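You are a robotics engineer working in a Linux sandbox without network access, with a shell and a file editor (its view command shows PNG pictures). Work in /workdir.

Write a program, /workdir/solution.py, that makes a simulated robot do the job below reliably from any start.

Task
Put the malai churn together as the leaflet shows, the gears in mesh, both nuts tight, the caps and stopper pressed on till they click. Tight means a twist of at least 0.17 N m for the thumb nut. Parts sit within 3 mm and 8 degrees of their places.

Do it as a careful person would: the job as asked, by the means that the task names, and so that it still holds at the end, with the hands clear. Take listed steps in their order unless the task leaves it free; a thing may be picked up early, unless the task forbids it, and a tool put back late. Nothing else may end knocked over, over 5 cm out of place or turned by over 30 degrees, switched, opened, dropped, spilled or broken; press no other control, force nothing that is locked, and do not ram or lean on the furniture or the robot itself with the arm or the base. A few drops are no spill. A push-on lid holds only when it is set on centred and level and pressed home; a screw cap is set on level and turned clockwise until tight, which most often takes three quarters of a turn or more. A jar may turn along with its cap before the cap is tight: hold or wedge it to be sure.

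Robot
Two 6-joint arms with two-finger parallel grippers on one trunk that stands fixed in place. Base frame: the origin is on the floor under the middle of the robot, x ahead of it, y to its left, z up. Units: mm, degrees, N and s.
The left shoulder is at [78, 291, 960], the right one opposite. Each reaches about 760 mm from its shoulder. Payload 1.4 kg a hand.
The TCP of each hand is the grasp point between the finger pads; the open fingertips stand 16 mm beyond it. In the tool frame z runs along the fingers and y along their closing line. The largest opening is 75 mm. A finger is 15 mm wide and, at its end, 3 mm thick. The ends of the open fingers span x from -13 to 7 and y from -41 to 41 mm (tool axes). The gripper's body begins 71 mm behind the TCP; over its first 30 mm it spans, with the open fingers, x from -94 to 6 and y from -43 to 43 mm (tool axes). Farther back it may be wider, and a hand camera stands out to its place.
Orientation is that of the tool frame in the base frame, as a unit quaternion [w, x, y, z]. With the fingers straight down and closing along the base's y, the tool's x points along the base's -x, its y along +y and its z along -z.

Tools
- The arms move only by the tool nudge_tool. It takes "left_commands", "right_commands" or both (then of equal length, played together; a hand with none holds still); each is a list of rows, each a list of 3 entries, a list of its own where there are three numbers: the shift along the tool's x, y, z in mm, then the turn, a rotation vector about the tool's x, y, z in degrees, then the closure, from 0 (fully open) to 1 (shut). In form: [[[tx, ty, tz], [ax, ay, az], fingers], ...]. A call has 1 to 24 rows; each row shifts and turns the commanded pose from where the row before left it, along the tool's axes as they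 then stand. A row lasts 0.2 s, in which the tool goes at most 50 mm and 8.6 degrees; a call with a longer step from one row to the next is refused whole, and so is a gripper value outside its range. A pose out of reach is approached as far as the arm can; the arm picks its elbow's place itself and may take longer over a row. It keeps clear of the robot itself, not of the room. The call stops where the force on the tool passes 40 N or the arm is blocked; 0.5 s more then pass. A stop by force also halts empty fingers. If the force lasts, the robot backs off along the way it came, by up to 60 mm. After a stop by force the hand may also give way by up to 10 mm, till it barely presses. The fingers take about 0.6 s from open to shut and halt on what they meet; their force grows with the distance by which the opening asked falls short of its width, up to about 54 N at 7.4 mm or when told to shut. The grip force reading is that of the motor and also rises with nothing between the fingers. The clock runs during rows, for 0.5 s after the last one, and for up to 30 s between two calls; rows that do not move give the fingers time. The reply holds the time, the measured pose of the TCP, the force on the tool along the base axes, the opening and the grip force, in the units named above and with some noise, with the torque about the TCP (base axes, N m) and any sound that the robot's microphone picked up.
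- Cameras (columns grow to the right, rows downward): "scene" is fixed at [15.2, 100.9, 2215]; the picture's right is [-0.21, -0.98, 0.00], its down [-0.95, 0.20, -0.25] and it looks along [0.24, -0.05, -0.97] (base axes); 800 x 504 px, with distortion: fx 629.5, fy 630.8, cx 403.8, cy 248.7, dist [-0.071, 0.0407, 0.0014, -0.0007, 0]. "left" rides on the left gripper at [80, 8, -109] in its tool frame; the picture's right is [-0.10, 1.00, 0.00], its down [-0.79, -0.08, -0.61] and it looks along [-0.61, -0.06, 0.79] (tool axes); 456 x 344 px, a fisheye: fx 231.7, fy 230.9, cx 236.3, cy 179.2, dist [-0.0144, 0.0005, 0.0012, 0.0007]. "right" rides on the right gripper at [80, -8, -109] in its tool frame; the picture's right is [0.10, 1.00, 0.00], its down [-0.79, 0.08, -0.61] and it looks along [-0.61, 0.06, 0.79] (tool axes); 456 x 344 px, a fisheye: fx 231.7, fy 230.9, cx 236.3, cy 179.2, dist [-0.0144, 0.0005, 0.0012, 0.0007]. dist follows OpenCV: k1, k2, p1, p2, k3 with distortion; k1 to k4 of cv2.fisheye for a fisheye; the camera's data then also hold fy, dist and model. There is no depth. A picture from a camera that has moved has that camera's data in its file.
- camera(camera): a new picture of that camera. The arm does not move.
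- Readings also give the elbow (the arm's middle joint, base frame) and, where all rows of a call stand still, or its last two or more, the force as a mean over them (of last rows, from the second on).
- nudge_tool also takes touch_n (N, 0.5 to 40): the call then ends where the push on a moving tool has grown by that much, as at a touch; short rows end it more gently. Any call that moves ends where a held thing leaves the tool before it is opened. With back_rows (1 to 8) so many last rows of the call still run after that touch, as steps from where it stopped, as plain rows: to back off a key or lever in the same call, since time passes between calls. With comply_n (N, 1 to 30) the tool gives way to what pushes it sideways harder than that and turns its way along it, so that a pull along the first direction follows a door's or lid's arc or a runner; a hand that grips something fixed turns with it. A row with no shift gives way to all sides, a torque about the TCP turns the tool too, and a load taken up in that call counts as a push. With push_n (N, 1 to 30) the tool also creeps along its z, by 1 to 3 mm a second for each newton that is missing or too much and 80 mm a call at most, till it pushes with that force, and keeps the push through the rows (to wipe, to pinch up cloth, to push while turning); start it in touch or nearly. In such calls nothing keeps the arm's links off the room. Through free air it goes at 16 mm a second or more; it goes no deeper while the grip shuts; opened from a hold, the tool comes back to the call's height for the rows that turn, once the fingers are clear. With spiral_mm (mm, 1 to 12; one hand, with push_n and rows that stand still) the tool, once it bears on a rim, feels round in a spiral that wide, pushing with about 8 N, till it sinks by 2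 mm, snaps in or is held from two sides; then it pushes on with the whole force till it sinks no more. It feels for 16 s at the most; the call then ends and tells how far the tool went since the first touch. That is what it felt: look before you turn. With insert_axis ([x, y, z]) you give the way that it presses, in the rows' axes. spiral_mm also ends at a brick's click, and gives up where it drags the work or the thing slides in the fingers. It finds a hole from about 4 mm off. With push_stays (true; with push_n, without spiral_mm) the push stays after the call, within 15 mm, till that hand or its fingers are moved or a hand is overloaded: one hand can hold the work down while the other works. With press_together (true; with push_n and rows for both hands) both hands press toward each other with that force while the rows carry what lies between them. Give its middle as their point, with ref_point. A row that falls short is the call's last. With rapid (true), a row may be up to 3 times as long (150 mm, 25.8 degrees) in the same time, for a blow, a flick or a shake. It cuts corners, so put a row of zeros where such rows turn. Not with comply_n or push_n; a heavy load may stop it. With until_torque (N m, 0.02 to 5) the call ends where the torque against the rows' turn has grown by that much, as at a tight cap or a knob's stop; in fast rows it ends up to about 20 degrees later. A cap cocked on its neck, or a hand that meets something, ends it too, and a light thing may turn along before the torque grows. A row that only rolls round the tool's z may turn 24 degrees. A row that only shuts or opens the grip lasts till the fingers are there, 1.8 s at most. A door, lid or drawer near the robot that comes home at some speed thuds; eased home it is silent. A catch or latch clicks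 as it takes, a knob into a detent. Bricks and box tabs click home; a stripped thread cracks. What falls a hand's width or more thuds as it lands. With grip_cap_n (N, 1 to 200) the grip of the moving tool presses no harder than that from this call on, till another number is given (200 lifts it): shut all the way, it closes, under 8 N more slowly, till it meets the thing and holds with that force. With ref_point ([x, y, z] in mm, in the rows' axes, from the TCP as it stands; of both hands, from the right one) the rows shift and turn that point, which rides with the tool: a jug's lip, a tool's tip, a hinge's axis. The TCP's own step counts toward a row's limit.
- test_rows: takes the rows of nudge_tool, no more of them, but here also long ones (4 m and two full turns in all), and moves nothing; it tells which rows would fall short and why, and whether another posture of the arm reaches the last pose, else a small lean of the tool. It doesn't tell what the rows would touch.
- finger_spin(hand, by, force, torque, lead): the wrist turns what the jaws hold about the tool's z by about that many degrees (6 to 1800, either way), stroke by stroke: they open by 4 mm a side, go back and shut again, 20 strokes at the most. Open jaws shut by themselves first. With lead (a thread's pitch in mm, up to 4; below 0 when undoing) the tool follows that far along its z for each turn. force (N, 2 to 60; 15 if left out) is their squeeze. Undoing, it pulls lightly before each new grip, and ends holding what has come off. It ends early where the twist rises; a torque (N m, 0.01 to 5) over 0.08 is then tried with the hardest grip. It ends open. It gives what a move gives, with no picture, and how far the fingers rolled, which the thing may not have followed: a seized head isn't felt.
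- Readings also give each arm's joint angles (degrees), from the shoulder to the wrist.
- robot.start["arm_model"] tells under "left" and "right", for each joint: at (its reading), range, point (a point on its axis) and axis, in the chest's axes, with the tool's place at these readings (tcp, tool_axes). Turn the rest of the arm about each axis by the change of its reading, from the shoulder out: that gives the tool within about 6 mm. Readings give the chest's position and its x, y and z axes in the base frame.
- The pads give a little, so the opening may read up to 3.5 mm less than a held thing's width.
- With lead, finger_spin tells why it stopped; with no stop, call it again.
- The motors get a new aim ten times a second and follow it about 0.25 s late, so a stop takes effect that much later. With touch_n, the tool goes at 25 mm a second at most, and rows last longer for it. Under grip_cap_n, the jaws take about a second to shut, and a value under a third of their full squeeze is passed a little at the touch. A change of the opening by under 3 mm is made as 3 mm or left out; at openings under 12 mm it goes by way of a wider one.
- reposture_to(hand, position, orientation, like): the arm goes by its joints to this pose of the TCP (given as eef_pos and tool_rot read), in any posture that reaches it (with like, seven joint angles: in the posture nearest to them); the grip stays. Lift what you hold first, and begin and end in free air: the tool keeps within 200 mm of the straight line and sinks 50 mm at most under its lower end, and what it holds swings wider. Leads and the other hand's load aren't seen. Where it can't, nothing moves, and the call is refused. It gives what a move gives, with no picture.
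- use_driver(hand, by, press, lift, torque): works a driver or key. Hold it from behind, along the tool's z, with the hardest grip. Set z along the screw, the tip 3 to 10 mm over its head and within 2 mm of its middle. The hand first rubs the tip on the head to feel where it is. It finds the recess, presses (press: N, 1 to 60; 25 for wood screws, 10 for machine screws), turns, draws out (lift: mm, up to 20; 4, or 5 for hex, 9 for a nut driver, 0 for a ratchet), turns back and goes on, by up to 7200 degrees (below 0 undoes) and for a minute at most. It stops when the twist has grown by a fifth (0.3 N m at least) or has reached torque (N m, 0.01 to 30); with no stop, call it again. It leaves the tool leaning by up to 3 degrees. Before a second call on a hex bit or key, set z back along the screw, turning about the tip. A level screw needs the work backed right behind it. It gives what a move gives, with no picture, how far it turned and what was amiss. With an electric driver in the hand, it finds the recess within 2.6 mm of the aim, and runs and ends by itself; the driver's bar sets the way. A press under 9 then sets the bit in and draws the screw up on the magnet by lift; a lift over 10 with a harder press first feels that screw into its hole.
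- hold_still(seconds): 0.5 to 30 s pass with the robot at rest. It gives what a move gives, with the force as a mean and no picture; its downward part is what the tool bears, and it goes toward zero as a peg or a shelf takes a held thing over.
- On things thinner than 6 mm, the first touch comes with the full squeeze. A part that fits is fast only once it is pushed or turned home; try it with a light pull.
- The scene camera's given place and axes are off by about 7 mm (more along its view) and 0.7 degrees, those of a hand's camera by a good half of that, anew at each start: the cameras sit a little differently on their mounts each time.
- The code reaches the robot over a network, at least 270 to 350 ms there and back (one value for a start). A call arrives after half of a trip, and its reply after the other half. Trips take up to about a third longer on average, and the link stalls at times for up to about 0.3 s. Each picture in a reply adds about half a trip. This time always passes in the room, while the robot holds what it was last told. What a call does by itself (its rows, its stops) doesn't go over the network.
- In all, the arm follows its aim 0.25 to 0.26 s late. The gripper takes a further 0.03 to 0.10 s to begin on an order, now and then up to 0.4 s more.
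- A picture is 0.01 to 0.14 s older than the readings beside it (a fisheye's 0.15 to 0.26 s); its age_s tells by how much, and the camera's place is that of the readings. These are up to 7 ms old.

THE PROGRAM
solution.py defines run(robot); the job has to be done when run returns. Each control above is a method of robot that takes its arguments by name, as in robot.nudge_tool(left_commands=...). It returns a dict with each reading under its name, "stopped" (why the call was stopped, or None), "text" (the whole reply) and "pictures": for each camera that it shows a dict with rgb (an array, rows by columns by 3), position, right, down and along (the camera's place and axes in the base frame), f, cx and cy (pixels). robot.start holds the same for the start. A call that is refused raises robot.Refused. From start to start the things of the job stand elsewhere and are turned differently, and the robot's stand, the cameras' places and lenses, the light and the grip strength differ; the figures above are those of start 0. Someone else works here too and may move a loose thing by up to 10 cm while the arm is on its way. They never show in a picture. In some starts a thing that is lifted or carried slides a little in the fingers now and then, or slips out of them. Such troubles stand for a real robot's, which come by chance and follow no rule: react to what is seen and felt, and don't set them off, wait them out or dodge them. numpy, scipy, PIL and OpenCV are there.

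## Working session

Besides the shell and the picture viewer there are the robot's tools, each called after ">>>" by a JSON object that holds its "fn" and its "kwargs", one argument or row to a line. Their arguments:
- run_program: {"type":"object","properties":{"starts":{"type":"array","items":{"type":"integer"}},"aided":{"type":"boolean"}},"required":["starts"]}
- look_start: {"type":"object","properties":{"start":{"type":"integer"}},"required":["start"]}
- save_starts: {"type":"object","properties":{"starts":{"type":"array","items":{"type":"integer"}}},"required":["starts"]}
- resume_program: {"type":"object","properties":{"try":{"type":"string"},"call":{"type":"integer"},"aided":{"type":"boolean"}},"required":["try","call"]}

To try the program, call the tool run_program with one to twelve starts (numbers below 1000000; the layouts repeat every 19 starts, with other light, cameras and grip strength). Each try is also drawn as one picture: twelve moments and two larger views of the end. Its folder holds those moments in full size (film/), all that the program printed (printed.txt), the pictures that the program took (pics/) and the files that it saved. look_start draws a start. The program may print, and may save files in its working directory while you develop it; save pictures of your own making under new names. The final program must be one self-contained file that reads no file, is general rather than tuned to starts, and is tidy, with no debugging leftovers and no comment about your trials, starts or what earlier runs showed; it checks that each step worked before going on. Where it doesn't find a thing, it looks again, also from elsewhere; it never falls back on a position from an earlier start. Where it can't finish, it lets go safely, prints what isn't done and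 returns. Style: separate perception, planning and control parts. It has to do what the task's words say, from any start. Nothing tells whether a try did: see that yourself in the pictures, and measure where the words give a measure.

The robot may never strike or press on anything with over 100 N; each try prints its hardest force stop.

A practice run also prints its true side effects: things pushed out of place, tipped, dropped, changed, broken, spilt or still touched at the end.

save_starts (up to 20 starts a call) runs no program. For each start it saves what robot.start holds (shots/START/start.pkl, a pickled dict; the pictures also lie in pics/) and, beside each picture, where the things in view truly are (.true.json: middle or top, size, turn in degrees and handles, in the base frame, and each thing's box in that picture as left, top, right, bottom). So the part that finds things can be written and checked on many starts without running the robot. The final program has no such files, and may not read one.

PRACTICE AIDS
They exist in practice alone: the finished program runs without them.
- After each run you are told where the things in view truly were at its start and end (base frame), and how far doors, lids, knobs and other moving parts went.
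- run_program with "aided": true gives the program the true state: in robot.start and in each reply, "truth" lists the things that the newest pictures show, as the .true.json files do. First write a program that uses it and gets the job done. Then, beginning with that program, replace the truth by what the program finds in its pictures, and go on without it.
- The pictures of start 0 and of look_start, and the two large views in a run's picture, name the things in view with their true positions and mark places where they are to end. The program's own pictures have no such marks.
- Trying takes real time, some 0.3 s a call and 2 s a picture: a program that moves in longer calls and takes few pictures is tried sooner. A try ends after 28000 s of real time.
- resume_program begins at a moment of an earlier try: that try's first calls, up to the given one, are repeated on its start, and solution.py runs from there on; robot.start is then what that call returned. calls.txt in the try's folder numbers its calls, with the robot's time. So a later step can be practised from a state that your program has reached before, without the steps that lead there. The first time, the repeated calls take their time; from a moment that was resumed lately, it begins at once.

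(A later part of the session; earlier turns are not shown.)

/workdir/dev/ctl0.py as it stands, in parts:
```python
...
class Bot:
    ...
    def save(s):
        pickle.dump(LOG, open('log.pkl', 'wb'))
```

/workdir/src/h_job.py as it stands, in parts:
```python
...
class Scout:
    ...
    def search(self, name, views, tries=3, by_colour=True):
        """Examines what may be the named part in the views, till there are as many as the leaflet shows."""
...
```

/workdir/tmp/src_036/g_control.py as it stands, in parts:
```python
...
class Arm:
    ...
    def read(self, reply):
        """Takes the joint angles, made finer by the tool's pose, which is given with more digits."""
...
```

```bash
cd /workdir; cat src/h_job.py
```

```text
# ======================================================================================================
# The job: finding things
# ======================================================================================================

class Scout:
    """Looks round with the hand cameras, and keeps the world up to date."""

    STATIONS = [(300, 310, 965, 0, -8), (370, 330, 960, 40, 5), (300, 320, 965, 90, -5), (400, 300, 960, -25, 15),
                (330, 170, 965, -20, -6), (400, 130, 965, -85, 5), (270, 90, 975, -50, 10), (290, 250, 965, -100, -12)]

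    def __init__(self, mover):
        self.mover, self.world, self.arms, self.album = mover, mover.world, mover.rig.arms, []

    def survey(self):
        """Pictures of the whole table, from well above all that stands on it; each further survey is from other places."""
        views, spread = [], np.array([25, 25, 0, 15, 4]) * bool(self.album)
        for arm in self.arms:
            self.mover.park(arm)
        for arm in self.arms:
            arm.refresh()
            for q in itertools.starmap(arm.station, self.STATIONS + spread * self.world.chance.uniform(-1, 1, (8, 5))):
                if q is not None:
                    arm.follow([q])
                    views.append(arm.look().past_cargo())
            arm.follow([arm.home])
        return views

    def find_mounts(self):
        """Finds how the cameras sit on the hands, from the fingers in their pictures."""
        for arm in self.arms:
            arm.follow([arm.home])
        for arm in self.arms:
            arm.follow([arm.station(330, 300, 960, 0, 10)])
            views = []
            for width in (20, 48, OPEN):
                arm.open_to(width)
                views.append(arm.look())
            arm.mount, borne = find_mount(views, arm.mount)
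            log('mount', borne)  #D
            arm.follow([arm.home])
            if borne < 0.4:
                raise Trouble(f"the {arm.hand} camera does not show the fingers")

    def get_bearings(self):
        """Finds the arms' errors, the boards, the table's edges, the leaflet and the pot. Returns the pot."""
        world = self.world
        self.album = views = self.survey()
        own = {arm: [view for view in views if view.arm is arm] for arm in self.arms}
        for arm in self.arms:
            arm.cast = colour_cast(own[arm])
        boards = [find_board(own[arm], side) for arm, side in zip(self.arms, (1, -1))]
        calibrate(self.arms, views, boards, boards, (25, 18, 12, 8, 5, 3, 3, 2, 2))
        borne = min(support(board, views) for board in boards)
        for arm in self.arms:
            arm.white = table_colour(own[arm], boards)
        score, pot = find_pot(views, (180, -300), (700, 300))
        if borne < 0.35 or score < 0.3:
            raise Trouble("the boards and the pot are not to be seen")
        world.boards, world.parts = boards, [pot]
        world.front, world.wall = find_table_edges(views, boards)
        world.fixtures.append(find_leaflet(views, boards))
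        log('bearings %.2f %.2f' % (borne, score), truth(pot), world.front, world.wall)  #D
        return pot

    def spot_spindle(self, views):
        score, spindle, holder = find_spindle(views, self.world.boards)
        log('spindle %.2f' % score, truth(spindle))  #D
        if score > 0.3:
            self.world.parts += [body for body in (spindle, holder) if not self.world.named(body.name)]

    def take_stock(self):
        """Finds the parts in the first pictures; one that is missed now is sought when its turn comes."""
        views = self.album
        self.spot_spindle(views)
        for name in KINDS:
            with contextlib.suppress(Trouble):
                self.search(name, views)

    def look_at(self, point, size):
        """Pictures of all within size of a point, from three sides."""
        arm = min(self.arms, key=lambda arm: level_distance(point, arm.kin.foot))
        outward, views = heading(point - arm.kin.foot), []
        for swerve in (55, 0, -55) if arm.q[5] < 0 else (-55, 0, 55):
            q = Planner(self.world, arm).viewpoint(point, size, outward + swerve)
            if q is not None:
                self.mover.travel(arm, q)
                views.append(arm.look())
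        if len(self.album) < 60 and views:
            self.album = self.album + views
            calibrate(self.arms, self.album, self.world.boards, self.world.boards, (3, 2))
        return views

    def wanting(self, name):
        """How many of the named parts are still to be found."""
        return sum(place.name == name for place in LEAFLET_STEPS) - len(self.world.named(name))

    def examine(self, name, spot):
        """Looks closely at a spot where the named part may be, and notes what is there."""
        views = self.look_at(spot, SOLIDS[name].radius + 5)
        names = next((pair for pair in LOOKALIKES if name in pair), [name])
        found = [recognise(other, spot, views, self.world) for other in names if views]
        part = max(found, key=lambda part: part.score + 0.08 * (self.wanting(part.name) > 0), default=None)
        log('examine', name, spot[:2], part and ('%.2f' % part.score, part.name, 'tilt %.0f' % tilt(part.T), bool(part.flat), truth(part)), [int(np.linalg.norm(v.T[:3, 3] - spot)) for v in views])  #D
        if part and part.score > max(0.25, 0.33 - 0.035 * self.world.setbacks * (part.name == name)):
            self.note(part)

    def note(self, part):
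        """Adds a part to the world, instead of less sure ones that lie on its spot or are one too many."""
        parts = self.world.parts
        rivals = [other for other in parts if np.linalg.norm(part.middle - other.middle) < 14]
        if all(other.score < part.score for other in rivals):
            parts[:] = [other for other in parts if other not in rivals] + [part]
            weakest = min(self.world.named(part.name), key=lambda other: other.score)
            if self.wanting(part.name) < 0 and weakest.score < 0.45:
                parts.remove(weakest)

    def search(self, name, views, tries=3, by_colour=True):
        """Examines what may be the named part in the views, till there are as many as the leaflet shows."""
        tried, tries = [], tries + self.wanting(name)
        while self.wanting(name) > 0 and len(tried) < tries:
            spots = sightings(views, self.world, name if by_colour else None)
            spot = next((spot for spot in spots if all(level_distance(spot, old) > 20 for old in tried)), None)
            if spot is None:
                break
            tried.append(spot)
            self.examine(name, centred(spot, nearest(views, spot, 4), name) if by_colour else spot)

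    def find_again(self, part, nearby=False):
        """Seeks a part round about where it was and on that very spot, there first if it is thought to be nearby."""
        self.world.parts.remove(part)
        spot = np.array([*part.middle[:2], BOARD_TOP + 5])
        wanting = self.wanting(part.name)
        if part.name == "spindle":
            return
        ways = [lambda: self.search(part.name, self.look_at(spot, 110), 1), lambda: self.examine(part.name, spot)]
        for way in ways[::-1] if nearby else ways:
            if self.wanting(part.name) == wanting:
                way()

    def find_anywhere(self, name):
        """Seeks a part on the whole table: from high up, then by outline alone, then from nearer."""
        views = self.survey()
        if name == "spindle":
            self.spot_spindle(views)
            return
        self.search(name, views)
        self.search(name, views, by_colour=False)
        for board, x, y in itertools.product(self.world.boards, (-110, 110), (-100, 100)):
            if self.wanting(name) > 0:
                self.search(name, self.look_at(apply(board.T, [x, y, 15]), 110), 1)

    def inspect(self, churn):
        """Fits the churn anew to pictures of it from three sides."""
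        churn.views = []
        if not any([churn.see(view) for view in self.look_at(apply(churn["pot"].T, EZ * RIM), 50)]):
            self.find_churn(churn)

    def find_churn(self, churn):
        middle = churn["pot"].middle[:2]
        score, found = find_pot(self.survey(), middle - 200, middle + 200, churn["lid"] is not None)
        log('FOUND CHURN %.2f' % score, truth(found))  #D
        if score > 0.25:
            churn.relocate(found)


# ======================================================================================================
# The job: handling things
# ======================================================================================================

class Missing(Trouble):
    """A part is not where it was thought to be."""

    def __init__(self, part):
        super().__init__(f"the {part.name} is not where it was")
        self.part = part


class Misfit(Trouble):
    """A part does not go into its place."""


class Handler:
    """Takes parts and puts them down, watching all the while."""

    def __init__(self, mover):
        self.mover, self.world = mover, mover.world

    def confirm(self, part, view):
        """Fits a part that is about to be taken to a picture from just above it; if it is hidden, the grip must tell."""
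        if self.world.hidden(part, view.T[:3, 3]) > 0.6:
            log('confirm', part.name, 'HIDDEN')  #D
            return
        before, others = part.T, self.world.others(part)
        spread = [3, 3, 0.3, 0.3, 0.3, 5] if part.flat else [3, 3, 0.5, 1.5, 1.5, 2]
        stayed, moved = part.at(before), part.at(before)
        slide(moved, [view], others, lattice(7))
        rated = [(fit(twin, [view], information(spread) + spin_lock(part), others),
                  likeness(twin, [view], []) if part.name in KINDS else 0.33, twin) for twin in (stayed, moved)]
        borne, alike, twin = max(rated, key=lambda rating: rating[0] + rating[1] / 2)
        log('confirm', part.name, 'borne %.2f alike %.2f' % (borne, alike), difference(twin.T, before), truth(twin))  #D
        if borne < 0.3 and borne + alike < 0.55:
            raise Missing(part)
        part.T = twin.T

    def watch(self, arm):
        """Checks the part in the hand and how it sits there. Returns the picture."""
        if not arm.grips(arm.held.grip.width):
            raise Trouble(f"the {arm.held.body.name} has slipped")
        view = arm.look()
        see_held(view)
        return view.past_cargo()

    def come_down(self, arm, point, goal, slack):
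        """Brings a point of the tool, which is a little over the goal, down to within slack of it."""
        high = lambda: apply(arm.T, point)[2] - goal[2]
        arm.relax()
        arm.trim(point, goal - arm.drift(point) * max(high() - slack / 2, 0), 1.0)
        for attempt in range(3):
            if high() <= slack or arm.dip(high() - slack / 2 + 0.4 * attempt, point) < 0.1 and attempt:
                break

    def close_in(self, arm, T, point, slack):
        """Takes the tool the last way to T, a point of it finely if there is a slack. If stopped, it draws back."""
        try:
            self.mover.glide(arm, shifted(T, EZ * 4) if slack else T)
            log(' at', difference(arm.T, T), 'lean %.0f' % lean(T), arm.hand, arm.q.round())  #D
            if slack:
                self.come_down(arm, point, apply(T, point), slack)
        except Halted:
            self.withdraw(arm)
            raise

    def pick(self, arm, part, grip):
        mover, T = self.mover, part.T @ grip.T
        mover.travel_to(arm, backed(T, 30))
        arm.open_to(grip.width + 12)
        self.confirm(part, arm.look())
        T = part.T @ grip.T
        self.close_in(arm, T, apply(inv(grip.T), grip.pinch), grip.slack)
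        guess = inv(arm.T) @ part.T
        arm.shut()
        log(' closed', difference(arm.T, T), arm.width, grip.width)  #D
        if not arm.grips(grip.width):
            arm.open_to(grip.width + 12)
            self.withdraw(arm)
            raise Missing(part)
        arm.held = Held(part, grip, shifted(guess, -EY * apply(guess, grip.pinch)[1]))
        if see_taken(arm.look()) < 0.25 and part.solid.radius > 30:
            self.let_go(arm, 12)
            self.withdraw(arm)
            raise Missing(part)
        arm.burden = WEIGHTS.get(part.name, 0.0)
        mover.rise(arm, 35)

    def let_go(self, arm, gap=8.0):
        held, arm.burden = arm.held, 0.0
        arm.relax()
        held.body.T, arm.held = arm.T @ held.T, None
        arm.open_to(held.grip.width + gap)

    def withdraw(self, arm):
        """Draws the open hand back; where one finger is under the part, it does so level at first."""
        if abs(arm.T[2, 1]) > 0.45:
            self.mover.glide(arm, shifted(arm.T, 24 * unit(arm.T[:3, 2] * [-1, -1, 0]) + EZ), 0.2, False)
        self.mover.glide(arm, backed(arm.T, 30), 0.3, False)

    def put_down(self, arm, T):
        """Puts the part in the hand down at the pose T, or as near to that as its place in the hand allows."""
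        mover, held = self.mover, arm.held
        high = lambda tool: held.body_at(tool).bottom - held.body.at(T).bottom
        tool = T @ held.grip.T
        mover.travel_to(arm, backed(tool, 30), cruise=TABLE + 25 if held.body.name == "pot" else CRUISE)
        self.watch(arm)
        if Planner(self.world, arm).rate(T @ inv(held.T), 8 * EZ, 2.0) is not None:
            tool = T @ inv(held.T)
        mover.glide(arm, shifted(tool, EZ * (8 - high(tool))), free=False)
        arm.burden = 0.0
        with contextlib.suppress(Halted):
            mover.glide(arm, shifted(tool, EZ * (-1 - high(tool))), 0.3, False)
        for _ in range(3):
            above = high(arm.T)
            log(' put high %.1f' % above, difference(arm.T @ held.T, T), 'lean %.0f' % lean(arm.T), arm.force)  #D
            if above < 1.0 or arm.dip(above + 1) < 0.3 and above < 3:
                break
        self.let_go(arm, 12 if held.body.name == "pot" else 8)
        self.withdraw(arm)

    def drag(self, arm, part, start, end):
        """Draws a part along the ground with the shut fingertips on its top; a tall one may roll over instead."""
        mover, thought, tip = self.mover, part.middle, lowest_tip(start[:3, :3])
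        tall, way = apply(start, tip)[2] > part.bottom + 9, unit(apply(end, tip) - apply(start, tip))
        mover.travel_to(arm, backed(start, 30))
        arm.open_to(0)
        self.confirm(part, arm.look())
        start, end = (shifted(T, part.middle - thought) for T in (start, end))
        self.close_in(arm, shifted(start, -2 * tall * (way + EZ)), tip, None if tall else 0.5)
        log(' drag from', apply(arm.T, tip) - apply(start, tip), arm.force)  #D
        if apply(arm.T, tip)[2] < apply(start, tip)[2] + 3.5:
            if tall:
                mover.glide(arm, shifted(end, 7 * way - 4 * EZ), 0.1, False)
            else:
                mover.glide(arm, end, 0.15, False, push_n=4)
            part.T = shifted(part.T, (apply(arm.T, tip) - apply(start, tip)) * [1, 1, 0])
            log(' drag to', apply(arm.T, tip) - apply(end, tip), arm.force, truth(part))  #D
< truncated lines 305-414 >
...p if place.home == "screw" else 0.0)
        churn.add(part, place)
        self.unsure.add(part)
        self.mover.rise(arm, churn.hover(place, yaw)[2, 3] - part.T[2, 3] - 5)
        view = arm.look()
        in_sight = churn.see(view)
        seated, raised, _ = churn.check(part, place, [view])
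        if self.rig.clicks > clicks if place.home == "click" else in_sight and seated > max(0.28, raised - 0.1):
            self.unsure.remove(part)
        if part.name == "crank":
            churn.refit(part, [view], information([0.3, 0.3, 0.3, 0.3, 0.3, 4]), reaches=(4, 3, 2, 2))
        log('PLACED', part.name, 'UNSURE' * (part in self.unsure), truth(part))  #D

    def find_astray(self, part, place):
        """Looks closely at a part in its place. Returns it as it lies if it is not down on its seat."""
        seated, raised, twin = self.churn.check(part, place, self.scout.look_at(part.middle, part.solid.radius + 5))
        if max(seated, raised) < 0.15 and part.middle[2] > TABLE + RIM:
            self.churn.remove(place)
            raise Missing(part)
        x = difference(twin.T, part.T)
        if place.home == "screw" and tilt(twin.T) < 6 and twin.T[2, 3] < self.churn.seat(place, 0, place.drop + 3.5)[2, 3]:
            return None
        return twin if raised > max(0.3, seated + 0.08) and (x[2] > 2.5 or np.linalg.norm(x[3:]) > 6) else None

    def reclaim(self, place):
        """Looks whether a lost part has fallen into its place. Tells whether it has."""
        yaw = self.churn.yaws(place)[0]
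        part = Body(place.name, SOLIDS[place.name], self.churn.seat(place, yaw, place.drop * (place.home == "screw")))
        views = self.scout.look_at(part.middle, part.solid.radius + 5)
        seated, raised, twin = self.churn.check(part, place, views)
        score, body = strongest([(seated, part), (raised, twin)])
        found = score > 0.3 and (place.name not in KINDS or likeness(body, views, self.churn.parts) > 0.4)
        if found:
            self.world.parts.append(part)
            self.churn.add(part, place)
            self.unsure.add(part)
        return found

    def push(self, part, place):
        """Presses on a part with the fingertips, astride the spindle if that runs through it. Tells whether it clicked."""
        plan = strongest((*placing, arm) for arm in self.rig.arms
                         for placing in placings(self.world, arm, part, self.churn, place))
        if plan is None:
            raise Trouble(f"neither arm can press the {part.name} home")
        _, grip, yaw, arm = plan
        clicks, R = self.rig.clicks, (self.churn.seat(place, yaw) @ grip.T)[:3, :3]
        top = lambda above: apply(part.T, EZ * (part.solid.high[2] - 1 + above))
        self.mover.travel_to(arm, pose(top(45) - R @ TIPS, R))
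        arm.open_to(13 * (place.home == "push"))
        self.churn.see(arm.look())
        self.mover.glide(arm, pose(top(12) - R @ TIPS, R))
        self.handler.come_down(arm, TIPS, top(0), 1.0)
        for force in (14, 22, 30):
            if self.rig.clicks == clicks:
                arm.press(force)
        self.mover.rise(arm, 45)
        log('PUSHED', self.rig.clicks > clicks, truth(part))  #D
        return self.rig.clicks > clicks

    def make_sure(self, part, place):
        """Presses a doubtful part home if it is one for that, and takes it off the churn's list if it still is not."""
        astray = self.find_astray(part, place)
        if place.pressed and (tilt(astray.T) < 8 if astray else place.home == "click"):
            astray = None if self.push(part, place) else self.find_astray(part, place)
        self.unsure.remove(part)
        if astray:
            self.churn.remove(place)
            part.T, part.flat = astray.T, False
            raise Trouble(f"the {part.name} is not down in its place")

    def finish(self, place):
        part = self.churn.filled[place]
        if part in self.unsure:
            self.make_sure(part, place)
        if place.home == "screw":
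            self.screw(part, place)

    def take_nut(self, arm, nut, skip, force):
        """Winds the open hand back round a nut on its stud, and grips it. Returns the postures that turn it from there."""
        self.churn.see(arm.look())
        point = apply(nut.T, NUT_PINCH)
        stroke = Planner(self.world, arm, NUT_OPENING, [nut]).stroke(point)
        if len(stroke) < 5:
            raise Trouble("there is no room to turn the nut")
        now = int(np.argmin([abs(q[5] - arm.q[5]) for q in stroke]))
        first = min(skip, len(stroke) - 5)
        arm.follow(stroke[first:now + 1][::-1] or stroke[now:first + 1], free=False)
        self.handler.come_down(arm, PAD, point, 1.5)
        arm.shut(force)
        log(' shut', apply(arm.T, PAD) - point, arm.width, truth(nut))  #D
        if not arm.grips(UPRIGHT_GRIPS["nut"][0].width):
            arm.open_to(NUT_OPENING)
            self.unsure.add(nut)
            raise Trouble("the nut is not where it was on its stud")
        return stroke[first + 1:]

    def run_down(self, arm, stroke, high, idle):
        """Turns a nut lightly, piece by piece, and notes the twist in idle. Returns how far, and whether it met its seat."""
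        start, before = apply(arm.T, PAD), arm.q[5]
        piece, most_drift = (11, 6.0) if high else (4, 4.5)
        for k in range(0, len(stroke), piece):
            try:
                arm.follow(stroke[k:k + piece], free=False)
            except Halted:
                return arm.q[5] - before, True
            drift = level_distance(apply(arm.T, PAD), start)
            log('  turned j6 %.0f drift %.1f twist %.2f' % (arm.q[5], drift, arm.twist), arm.width)  #D
            if drift > most_drift or len(idle) > 3 and arm.twist > np.median(idle) + 0.08:
                return arm.q[5] - before, True
            idle.append(arm.twist)
        return arm.q[5] - before, False

    def screw(self, nut, place):
        """Runs a nut down its stud, stroke by stroke, and tightens it."""
        churn, mover = self.churn, self.mover
        strokes = [(arm, Planner(self.world, arm, NUT_OPENING, [nut]).stroke(apply(nut.T, NUT_PINCH)))
                   for arm in self.rig.arms[::-1]]
        arm, stroke = max(strokes, key=lambda option: min(len(option[1]), 14))
        if not stroke:
            raise Trouble("neither arm can turn the nut")
        nearest_posture = min(stroke, key=lambda q: abs(q[5] - arm.q[5]))
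        mover.travel_to(arm, shifted(arm.kin.fk(nearest_posture), 24 * EZ))
        arm.open_to(NUT_OPENING)
        if not churn.see(arm.look()):
            raise Missing(churn["pot"])
        height, idle, seated = (nut.T[2, 3] - churn.seat(place, 0)[2, 3]), [], False
        while height > -4:
            if seated:
                self.take_nut(arm, nut, 6, 200)
                rest, before = np.median(idle or [0.12]), apply(arm.T, PAD)
                twist, turned = arm.wring(PAD, rest + 1.5 * TIGHT)
                churn.follow_nut(arm.look(), before, apply(arm.T, PAD), turned)
                tight, seated = twist >= rest + 1.25 * TIGHT, twist >= rest + 0.5 * TIGHT
                log('WRUNG %.2f over %.2f, turned %.0f, height %.1f' % (twist, rest, turned, height))  #D
            else:
                stroke = self.take_nut(arm, nut, 0, 15)
                (turned, seated), tight = self.run_down(arm, stroke, height > 1.8, idle), False
            arm.relax()
            arm.open_to(NUT_OPENING)
            arm.refresh()
            height -= max(turned, 60) / 360 * PITCH
            nut.T = churn.seat(place, 0, 0.0 if tight else max(height, 0.0))
            if tight:
                break
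        mover.rise(arm, 35)
        churn.see(arm.look())
        log('SCREWED', tight, truth(nut))  #D
        if not tight:
            self.unsure.add(nut)
            raise Trouble("the nut does not come tight")


# ======================================================================================================
# The job: the leaflet's steps
# ======================================================================================================

MISHAPS = Trouble, ValueError  # the latter comes from a fit that has too little to go on


class Job:
    def __init__(self, robot):
        self.rig, self.world = Rig(robot), World()
        self.mover = Mover(self.rig, self.world)
        self.scout, self.handler = Scout(self.mover), Handler(self.mover)
        self.churn = self.fitter = self.doubtful = None
        self.misfit, self.pot_moves = False, 0

    def begin(self):
        """Finds what is on the table. Tells whether that worked."""
        for _ in range(3):
            try:
                self.scout.find_mounts()
                self.churn = Churn(self.scout.get_bearings())
                self.fitter = Fitter(self.handler, self.scout, self.churn)
                self.scout.take_stock()
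                return True
            except MISHAPS as trouble:
                print("While looking round:", trouble)
        return False

    def arms_for(self, part):
        return sorted(self.rig.arms, key=lambda arm: level_distance(part.middle, arm.kin.foot))

    def bring_pot(self):
        """Moves the empty pot within easy reach of both arms, if it is not."""
        pot = self.churn["pot"]
        plan = plan_pot(self.world, self.rig.arms, pot)
        log('POT', pot.T[:3, 3], plan and (plan[1].hand, plan[3][:3, 3]))  #D
        if plan:
            _, arm, grip, T = plan
            self.pot_moves += 1
            self.handler.pick(arm, pot, grip)
            self.handler.put_down(arm, T)
            self.churn.views = []
            if not self.churn.see(arm.look()):
                raise Missing(pot)

    def restage(self, parts, place):
        """Puts one of the parts down anew, so that it can be taken to its place. Tells whether there was a way to."""
        takers = ((arm, [grip for _, grip, _ in placings(self.world, arm, parts[0], self.churn, place)])
                  for arm in self.arms_for(parts[0]))
        taker, grips = next(((arm, grips) for arm, grips in takers if grips), (None, None))
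        if taker is None:
            raise Trouble(f"neither arm reaches the {place.name}'s place")
        ways = [(plan_upright, 0.0), (plan_upright, 1.5), (plan_sideways, 0.0), (plan_upright, 3.0), (plan_sideways, 2.5),
                (plan_upright, 1.5, True), (plan_upright, 3.0, True), (plan_sideways, 3.0, True)]
        for (planning, *leeway), part in itertools.product(ways, parts):
            for arm in self.arms_for(part):
                plans = planning(self.world, arm, part, taker, *leeway)
                if plans:
                    _, grip, T = handiest(plans, self.world, taker, part, list(dict.fromkeys(grips)))
                    log('RESTAGE', part.name, 'tilt %.0f -> %.0f' % (tilt(part.T), tilt(T)), 'score %.1f' % plans[0][0], T[:3, 3], 'cost %.1f' % grip.cost, leeway)  #D
                    self.handler.pick(arm, part, grip)
                    self.handler.put_down(arm, T)
                    self.scout.find_again(part, True)
                    return True
        return False

    def draw_out(self, part):
        """Drags a part that no grip gets at to where one does."""
        for arm in self.arms_for(part):
            plan = plan_drag(self.world, arm, part)
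            if plan:
                log('RESTAGE by dragging', part.name, plan[0], (plan[2] - plan[1])[:3, 3], 'lean %.0f' % lean(plan[1]))  #D
                self.handler.drag(arm, part, *plan[1:])
                self.scout.find_again(part, True)
                return
        self.doubtful = part
        raise Trouble(f"there is no way to take the {part.name} to its place")

    def advance(self, place):
        """Does the next thing toward filling a place."""
        parts = [part for part in self.world.named(place.name) if part not in self.churn.parts]
        if not parts:
            if not self.fitter.reclaim(place):
                self.world.setbacks += 1
                self.scout.find_anywhere(place.name)
            return
        parts.sort(key=lambda part: tilt(part.T))
        for part in parts:
            for arm in self.arms_for(part):
                plan = plan_mount(self.world, arm, part, self.churn, place)
                if plan:
                    log('MOUNT', arm.hand, 'score %.1f lean %.0f' % (plan[0], lean(plan[1].T)))  #D
                    self.fitter.mount(arm, part, plan[1], place, plan[2])
                    return
        if not self.restage(parts, place):
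            self.draw_out(parts[0])

    def recover(self):
        """Empties the hands after a mishap, and finds again what is in doubt."""
        nearby = False
        for arm in self.rig.arms:
            if arm.held:
                self.doubtful = arm.held.body
                nearby = self.handler.unload(arm)
        part, self.doubtful = self.doubtful, None
        if part is self.churn["pot"]:
            self.scout.find_churn(self.churn)
        elif part in self.world.parts:
            self.scout.find_again(part, nearby)
        if self.misfit:
            self.misfit = False
            self.scout.inspect(self.churn)

    def do(self, place):
        """Fills a place. Tells whether that worked."""
        log('=====', place.name, ck(self))  #D
        self.world.setbacks = 0
        for _ in range(12):
            try:
                self.recover()
                if not self.churn.filled and self.pot_moves < 3:
                    self.bring_pot()
                if place not in self.churn.filled:
                    self.advance(place)
                if place in self.churn.filled:
                    self.fitter.finish(place)
                    return True
            except MISHAPS as trouble:
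                if not isinstance(trouble, Trouble): log('EXCEPTION', traceback.format_exc())  #D
                self.world.setbacks += 1
                self.misfit |= isinstance(trouble, Misfit)
                if isinstance(trouble, Missing):
                    self.doubtful = trouble.part
                print(f"While fitting the {place.name}:", trouble)
                log('TROUBLE', trouble, ck(self))  #D
        return False

    def leave(self):
        """Puts down what is still held, and takes the hands clear."""
        for arm, _ in itertools.product(self.rig.arms, range(3)):
            try:
                if arm.held:
                    self.handler.unload(arm)
                self.mover.park(arm)
            except MISHAPS as trouble:
                print("While leaving:", trouble)


def run(robot):
    job, steps = Job(robot), list(LEAFLET_STEPS)
    try:
        if job.begin():
            while steps and job.do(steps[0]):
                steps.pop(0)
    finally:
        job.leave()
        print("Not fitted: " + ", ".join(place.name for place in steps) if steps else "The churn is put together.")
```

```bash
cd /workdir; sed -n 20,135p src/b_things.py | cut -c1-170; sed -n 183,205p src/b_things.py; cat dev/replay.py
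```

```text
def gear(teeth, *flank):
    """A gear's outline; flank lists (share of the pitch, radius) from a tooth's tip to its root."""
    return toothed(teeth, [(-share, r) for share, r in flank[::-1]] + list(flank))


def pin(z0, z1, z2, r, tip, x=0.0, y=0.0):
    return prism(z0, z1, circle(r, x, y, 24)), prism(z1, z2, circle(r, x, y, 24), top=circle(tip, x, y, 24))


def cap(r, tip):
    return Solid(prism(0, 11.6, circle(r), circle(5.2)), prism(11.6, 15.1, circle(r), top=circle(tip)))


SOLIDS = {
    "pot": Solid(prism(0, 2.8, circle(56.3, n=72)), prism(2.8, 84, circle(56.3, n=72), circle(54.5, n=72)),
                 prism(84, RIM, eared(58.2, 84.1, 11.3), circle(54.7, n=72)),
                 prism(RIM, STUD_TOP, circle(2.5, STUD, n=16)), prism(RIM, STUD_TOP, circle(2.5, -STUD, n=16)),
                 prism(2.8, SOCKET_TOP, circle(10.8), circle(4.8, n=24)), spacing=2.0, cell=0.4),
    "holder": Solid(prism(0, 18.3, circle(12), circle(4.8, n=24))),
    "spindle": Solid(prism(0, COLLAR, circle(4, n=24)), prism(COLLAR, 24.7, circle(8.9)), prism(24.7, 117.7, hexagon(8.1)),
                     prism(117.7, SPINDLE_TOP, hexagon(8.1), top=hexagon(5.1))),
    "paddle": Solid(prism(0, 18.3, circle(10.9), hexagon(8.75)[::-1, ::-1]), prism(0, 18.3, rectangle(8, 45, -1.75, 1.75)),
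                    prism(0, 18.3, rectangle(-45, -8, -1.75, 1.75))),
    "spacer": Solid(prism(0, 8, circle(9.85), circle(5.55))),
    "lid": Solid(prism(0, LID_TOP, eared(59.3, 86.4, 13.1, True), circle(3.7, STUD, n=16), circle(3.7, -STUD, n=16),
                       circle(8.4), circle(10.4, 0, FILLER)), prism(LID_TOP, BOSS_TOP, circle(9.1, 0, AXLE)),
                 *pin(BOSS_TOP, 35.3, AXLE_TOP, 4.9, 3.8, y=AXLE), spacing=2.0, cell=0.4),
    "ring": Solid(prism(0, 4, circle(11.35), circle(5.55))),
    "bush": Solid(prism(0, 6.2, circle(8), circle(5.55)), prism(6.2, 13.9, circle(11.8), circle(5.55))),
    "stopper": Solid(prism(0, 6, circle(10)), prism(6, 15.8, circle(13))),
    "nut": Solid(prism(0, 4.3, circle(7.5), circle(4)), prism(4.3, 15.1, circle(12.55), circle(4))),
    "crank": Solid(prism(0, 9.1, gear(26, (0.03, 33.7), (0.16, 31.85), (0.3, 28.25)), circle(5.65)),
                   prism(9.1, 12.7, circle(8.8), circle(5.65)), *pin(9.1, 38, 42.1, 7.4, 5.1, y=HANDLE)),
    "gear": Solid(prism(0, 10.1, gear(10, (0.04, 14.25), (0.13, 13.07), (0.33, 9.4)), hexagon(8.7)),
                  prism(10.1, 18.1, circle(9.2), hexagon(8.7))),
    "spindle cap": cap(7.95, 5.2),
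    "axle cap": cap(9.1, 6.3),
}


class Kind:
    """How a loose part looks and may lie.

    patch: the radius of its coloured patch; height: that of its middle; yaws: turns to try when it stands;
    twins: turns that leave its outline alike; sides: tilts at which it lies on level ground; leans: tilts at which it
    may rest on a board's edge; rights: the tilt from which it surely falls back onto its foot; holes: the height and
    radius of each mouth that looks dark."""

    def __init__(self, colour, patch, height, yaws=(0,), twins=(), sides=(90,), leans=(15, 28, 40, 54, 68), rights=20,
                 holes=(), two_faced=False, bladed=False):
        self.colour, self.patch, self.centre, self.yaws, self.twins = colour, patch, EZ * height, yaws, twins
        self.sides = [rot(EY * a) @ rot(EX * 90 * bladed) for a in sides]
        self.leans, self.rights, self.holes, self.two_faced, self.bladed = leans, rights, holes, two_faced, bladed


KINDS = {
    "lid": Kind("teal", 55, 4, range(0, 180, 10), (0, 180), (), (8,), 10),
    "crank": Kind("red", 30, 5, (0, 7), [k * 360 / 26 for k in range(26)], (), (9, 16)),
    "paddle": Kind("blue", 13, 9.15, range(0, 180, 10), (), (11.7, 0, -11.7), (12, 30), 35, two_faced=True, bladed=True),
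    "spacer": Kind("red", 10, 4, rights=35, two_faced=True),
    "gear": Kind("yellow", 12, 8, (0, 18), range(0, 180, 36), (90, 122), rights=30),
    "bush": Kind("yellow", 12, 9, sides=(90, 58.5)),
    "nut": Kind("black", 11, 9.7, sides=(90, 40.4), holes=[(0, 4), (15.1, 4)]),
    "axle cap": Kind("black", 11, 7.5, holes=[(0, 5.2)]),
    "spindle cap": Kind("orange", 8, 7.5, holes=[(0, 5.2)]),
    "stopper": Kind("grey", 12, 10, sides=(90, 63.4)),
    "ring": Kind("white", 11, 2, rights=35, two_faced=True),
}
LOOKALIKES = [("gear", "bush"), ("nut", "axle cap"), ("stopper", "ring")]
WEIGHTS = {"pot": 11.0, "spindle": 0.5, "lid": 0.8, "crank": 0.4}  # N; the other parts weigh next to nothing
ANY_YAW = range(0, 360, 15)
SLANTS = (0, 13, -13, 26, -26)


class Grip:
    """A way to hold a part: the tool's pose T in the part's frame, the pinched point and the part's width there.

    The tool may end up higher by slack."""

    def __init__(self, T, pinch, width, slack=1.0, cost=0.0):
        self.T, self.pinch, self.width, self.slack, self.cost = T, np.array(pinch, float), width, slack, cost


def from_above(width, tips, slack=2.0, at=(0, 0), yaws=ANY_YAW):
    """Grips round the upright line through at, plumb or slanting, with the fingertips at the height tips."""
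    grips, pinch = [], np.array([*at, tips + 4])
    for slant, yaw in itertools.product(SLANTS, yaws):
        R, offset = rot(EZ * yaw) @ rot(-EY * slant) @ DOWN, slant / 10
        reach = (4 - (5.6 - abs(offset)) * abs(R[2, 0])) / -R[2, 2]
        grips.append(Grip(pose(pinch - R @ [offset, 0, TIP - reach], R), pinch, width, slack, abs(slant) / 5))
    return grips


def from_any_side(width, pinch, closings=None, reaches=(9, 6, 3), offsets=(0, 3, -3, -6)):
    """Grips that pinch a point along one of the closing lines, with the fingertips past it by one of the reaches."""
    for closing in np.c_[circle(1, n=24), np.zeros(24)] if closings is None else closings:
        for angle in range(0, 360, 10):
            z = rot(closing * angle) @ (EX if closing[2] else -EZ)
            R = np.array([np.cross(closing, z), closing, z]).T
            for reach, offset in itertools.product(reaches, offsets):
                if offset >= -3 - 0.9 * reach:
                    cost = (9 - reach + abs(offset)) / 3 + 8 * abs(closing[1] * closing[2])
                    yield Grip(pose(pinch + R @ [-offset, 0, reach - TIP], R), pinch, width, cost=cost)


def lifted(grip, shift, angle):
    """The grip shifted, and turned about its closing line by an angle."""
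    pinch = grip.pinch + shift
    T = pose(pinch, rot(grip.T[:3, 1] * angle)) @ pose(-grip.pinch) @ grip.T
    return Grip(T, pinch, grip.width, cost=grip.cost + 2)


def turned_about_z(axis, yaws):
    return [rot(EZ * yaw) @ axis for yaw in yaws]


MIDDLE = (0, 0)
IN_POT, ON_STUDS, ON_SPINDLE = ("pot", SOCKET_TOP, 0.5), ("pot", STUD_TOP, 0.6), ("spindle", SPINDLE_TOP, 0.8)
IN_LID, ON_AXLE = ("lid", LID_TOP, 0.45), ("lid", AXLE_TOP, 0.7)
LEAFLET_STEPS = [
    Place("spindle", "pot", MIDDLE, SOCKET_TOP - COLLAR, [IN_POT], (30, 210)),
    Place("paddle", "spindle", MIDDLE, 24.7, [ON_SPINDLE], (-30, 150), 12),
    Place("spacer", "spindle", MIDDLE, 43.0, [ON_SPINDLE], drop=6),
    Place("paddle", "spindle", MIDDLE, 51.0, [ON_SPINDLE], (30, 210), 4),
    Place("lid", "pot", MIDDLE, RIM, [ON_SPINDLE, ON_STUDS], (0, 180)),
    Place("ring", "lid", (0, AXLE), BOSS_TOP, [ON_AXLE], drop=4),
    Place("bush", "lid", MIDDLE, LID_TOP - 6.2, [ON_SPINDLE, IN_LID], home="push"),
    Place("stopper", "lid", (0, FILLER), LID_TOP - 6.0, [IN_LID], home="click"),
    Place("nut", "pot", (STUD, 0), RIM + LID_TOP, [ON_STUDS], drop=6, home="screw"),
    Place("nut", "pot", (-STUD, 0), RIM + LID_TOP, [ON_STUDS], drop=6, home="screw"),
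    Place("crank", "lid", (0, AXLE), BOSS_TOP + 4, [ON_AXLE], (0,)),
    Place("gear", "spindle", MIDDLE, 93.4, [ON_SPINDLE], range(0, 360, 60)),
    Place("spindle cap", "spindle", MIDDLE, 112.0, [ON_SPINDLE], home="click"),
    Place("axle cap", "lid", (0, AXLE), 28.2, [ON_AXLE], home="click"),
]


"""smoke test: feeds solution.py the logged replies of a run, whatever it asks"""
import sys, os, glob, pickle, cv2, types
d=glob.glob('/workdir/runs/'+sys.argv[1]+'*')[0]; L=pickle.load(open(d+'/log.pkl','rb'))
files=sorted((f for f in glob.glob(d+'/pics/*.png') if not f.split('/')[-1].startswith('000')), key=lambda f:int(f.split('/')[-1].split('_')[0]))
class Done(BaseException): pass
class R:
    class Refused(Exception): pass
    start=L['start']; k=0; p=0; extra=0
    def __getattr__(s,name):
        def f(**kw):
            if name=='test_rows' and (R.k>=len(L['calls']) or L['calls'][R.k][0]!=name): return dict(text='',stopped=None)
            C=L['calls']
            if name=='camera':
                while R.k<len(C) and C[R.k][0]!='camera': R.k+=1
            if R.k>=len(C): raise Done()
            if name!='camera' and C[R.k][0]=='camera':
                R.extra+=1
                if R.extra>150: raise Done()
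                return dict(next(c[2] for c in C[R.k::-1] if c[0]!='camera'),text='',heard=None)
            r=dict(L['calls'][R.k][2]); r.setdefault('text',''); R.k+=1
            if name=='camera':
                r['pictures']={c:dict(p,rgb=cv2.imread(files[R.p])[...,::-1].copy()) for c,p in r['pictures'].items()}; R.p+=1
            return r
        return f
os.makedirs('/workdir/tmp/replay',exist_ok=True); os.chdir('/workdir/tmp/replay')
m=types.ModuleType('solution'); sys.modules['solution']=m; exec(compile(open('/workdir/solution.py').read(),'solution.py','exec'),m.__dict__)
try: m.run(R())
except Done: print('replayed',R.k,'of',len(L['calls']))
```

```bash
cd /workdir; python3 - <<'E'
import glob,os
from PIL import Image, ImageDraw
fs=sorted(glob.glob('runs/037_start93/pics/*.png'), key=lambda f:int(os.path.basename(f).split('_')[0]))
print(len(fs))
sel=fs[-260:-60:4]
W=Image.new('RGB',(228*8,172*7))
for i,f in enumerate(sel[:56]):
    im=Image.open(f).convert('RGB').resize((228,172))
    ImageDraw.Draw(im).text((4,4),os.path.basename(f)[:-4],fill=(255,255,0))
    W.paste(im,((i%8)*228,(i//8)*172))
W.save('tmp/s93.png')
E
```

```text
325
```

View /workdir/tmp/s93.png

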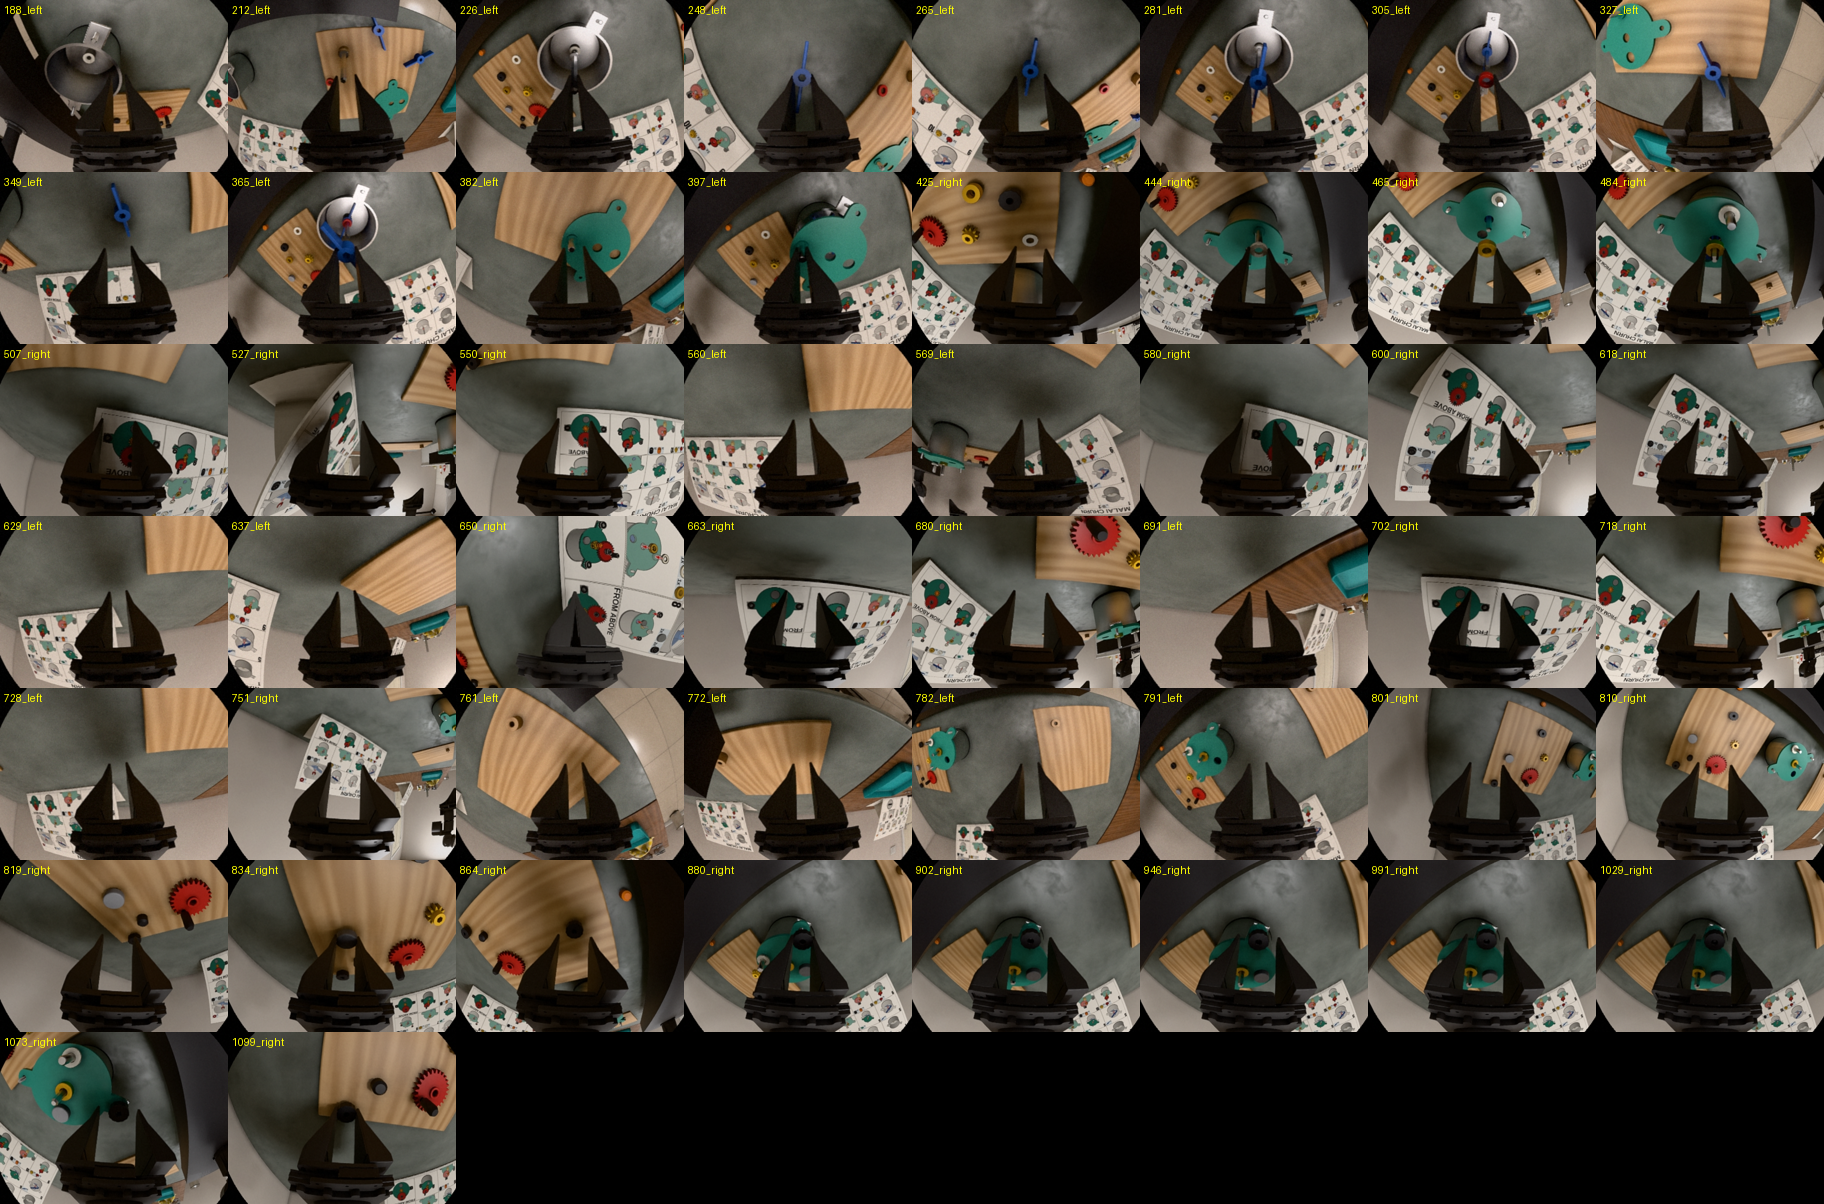

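```bash
cd /workdir; sed -n 1,18p src/b_things.py; grep -n "^def \|^class " src/e_survey.py; python3 - <<'E'
import re
s=open('/workdir/src/e_survey.py').read()
for n in ['find_leaflet','sightings','recognise','centred','find_table_edges']:
    m=re.search(r'^def '+n+r'\(.*?(?=^\S)',s[:]+"\nX",re.S|re.M) 
    i=s.index('def '+n+'('); j=s.find('\n\n\n',i)
    print(s[i:j]); print()
E
```

```text
# ======================================================================================================
# Models: the things
# ======================================================================================================

TIP = 16.0  # how far the fingertips stand beyond the TCP
TIPS, PAD = TIP * EZ, (TIP - 4) * EZ  # the points between the fingertips, and between the pads that pinch small parts
TABLE = 740.0
BOARD_TOP = 750.0
SLAB = Solid(prism(845, 897, rectangle(-80, 164, -428, 428)), spacing=20, cell=2)
BOARD = Solid(prism(0, 9.8, rectangle(-139.1, 139.1, -124.1, 124.1)), spacing=4, cell=1)
LEAFLET = Solid(*[prism(z, z + 45, rectangle(0.55 * z - 5, 205, -218, 218)) for z in range(0, 270, 45)], spacing=30, cell=3)

STUD, AXLE, FILLER, HANDLE = 73.2, 44.1, -36.1, 22.7  # distances from the middle of pot, lid or crank gear
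SOCKET_TOP, RIM, STUD_TOP = 26.4, 85.5, 104.3
PIVOT, COLLAR, SPINDLE_TOP = 10.0, 20.5, 120.5
LID_TOP, BOSS_TOP, AXLE_TOP = 6.0, 11.5, 37.3
PITCH, TIGHT = 1.0, 0.17  # of the nuts: mm a turn, and N m
NUT_PINCH, NUT_OPENING = 10.0 * EZ, 47.0
7:class Plan:
50:def colour_cast(views):
56:def find_board(views, side):
65:def table_colour(views, boards):
75:def find_table_edges(views, boards):
90:def find_leaflet(views, boards):
99:def find_pot(views, low, high, lidded=False):
118:def find_spindle(views, boards):
129:def nearest(views, point, count, reach=math.inf):
144:def blanked(image, view, bodies):
154:def sightings(views, world, name=None):
172:def centred(spot, views, name):
184:def ways_to_lie(name, spot, world):
199:def likeness(body, views, others):
219:def hollowness(body, views):
230:def overturned(body):
234:def recognise(name, spot, views, world):
267:def fit_held(view, body, spread, guess=None):
276:def best_shifted(view, axis, angles, shifts, doubt):
285:def see_taken(view):
298:def see_held(view):
316:def is_round(body):
320:def spin_lock(body):
325:class Churn:
def find_leaflet(views, boards):
    """The leaflet, found by its pale foot behind the boards."""
    pale, known = TOP.mosaic(views, TABLE + 3, lambda view: view.tint("paper"))
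    shapes = rectangle(0, 40, -210, 210), rectangle(-35, 40, -230, 230)
    behind = TOP.xy[..., 0] > min(board.T[0, 3] for board in boards)
    _, xy, yaw = strongest((*TOP.peak(TOP.contrast(pale, known, *shapes, yaw) * behind), yaw) for yaw in range(-30, 31, 2))
    return Body("leaflet", LEAFLET, upright([*xy, TABLE], yaw))

def sightings(views, world, name=None):
    """Places where the views show something new that is like the named part, or like anything; the clearest first."""
    plan, patch, scores = Plan((60, -700), (850, 700), 2.5), KINDS[name].patch if name else 12, []
    images = {view: blanked(view.tint(KINDS[name].colour) if name else steepness(view), view, world.parts) for view in views}
    for level in (BOARD_TOP + 5, TABLE + 5):
        image, known = plan.mosaic(views, level, images.get)
        scores.append(plan.contrast(image, known, circle(patch), circle(1.3 * patch + 14)) * known)
    off_board = world.board_distance(plan.points(TABLE + 5))
    shade = ramp(level_distance(plan.xy, world.named("pot")[0].middle), 85, 70)
    score = np.where(off_board < 0, scores[0], np.maximum(*scores)) * world.on_table(plan.xy)
    score *= (1 - 0.5 * ramp(off_board, 50, 150)) * (1 - 0.6 * shade)
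    for _ in range(8):
        clarity, xy = plan.peak(score)
        if clarity > 0.08:
            yield np.array([*xy, BOARD_TOP + 5])
        score[level_distance(plan.xy, xy) < patch + 9] = 0

def recognise(name, spot, views, world):
    """The named part as it best fits the views at a spot."""
    kind, spot = KINDS[name], centred(spot, views, name)
    parts = [part for part in world.parts if part.distance(spot[None])[0] < SOLIDS[name].radius + 20]
    others, guesses = parts + world.boards, []

    def merit(body):
        afloat = ramp(abs(world.ground_gap(body)), 1.5, 7)
        return likeness(body, views, parts) / 3 + 0.12 * (hollowness(body, views) - afloat) + 0.03 * body.flat

    def fitted(body, reaches=(4, 3, 3, 2, 2)):
        borne = fit(body, views, FLAT if body.flat else LOOSE, others, reaches)
        return 2 / 3 * borne + merit(body), body

    for body, heights in ways_to_lie(name, spot, world):
        guesses.append((slide(body, views, others, lattice(9, heights)) + merit(body), body))
    guesses = [body for _, body in sorted(guesses, key=lambda guess: -guess[0])]
    score, body = strongest(map(fitted, guesses[:6] + [body for body in guesses[6:] if body.flat][:2]))
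    if not body.flat and not kind.two_faced:
        score, body = strongest([(score, body), fitted(overturned(body))])
    if kind.twins:
        _, twin = strongest((support(twin, views, others), twin) for twin in map(body.turned, kind.twins))
        body.T = twin.T
        score, _ = fitted(body, (2, 2))
    body = overturned(body) if kind.two_faced and tilt(body.T) > 90 else body
    body.score = score
    return body

def centred(spot, views, name):
    """The middle of the part's coloured patch at a spot."""
    kind, reach = KINDS[name], SOLIDS[name].radius
    plan = Plan(spot[:2] - 1.6 * reach, spot[:2] + 1.6 * reach, max(1.0, reach / 20))
    tint, _ = plan.mosaic(views, spot[2], lambda view: view.tint(kind.colour))
    xy = spot[:2]
    for _ in range(4):
        weights = tint * (np.linalg.norm(plan.xy - xy, axis=2) < 1.1 * reach)
        xy = (np.tensordot(weights, plan.xy, 2) + xy) / (weights.sum() + 1)
    return np.array([*xy, spot[2]])

def find_table_edges(views, boards):
    """The x of the table's front edge and the y of its right edge, where the wall is."""
    bare, known = TOP.mosaic(views, TABLE, lambda view: view.tint("table"))
    x, y = TOP.xy[:, 0, 0], TOP.xy[0, :, 1]
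    middle, right = np.mean([board.T[:2, 3] for board in boards], axis=0), boards[1].T[1, 3] - 140

    def onset(profile, places, allowed):
        rise = np.convolve(profile, np.r_[np.ones(8), -np.ones(8)], "same")
        return float(places[np.argmax(np.where(allowed, rise, -np.inf))])

    across, along = (y > right - 60) & (y < middle[1] + 300), np.abs(x - middle[0]) < 140
    front = onset(bare[:, across].mean(1), x, x < middle[0] - 100)
    return front, onset(bare[along].sum(0) / (known[along].sum(0) + 1), y, y < right)
```

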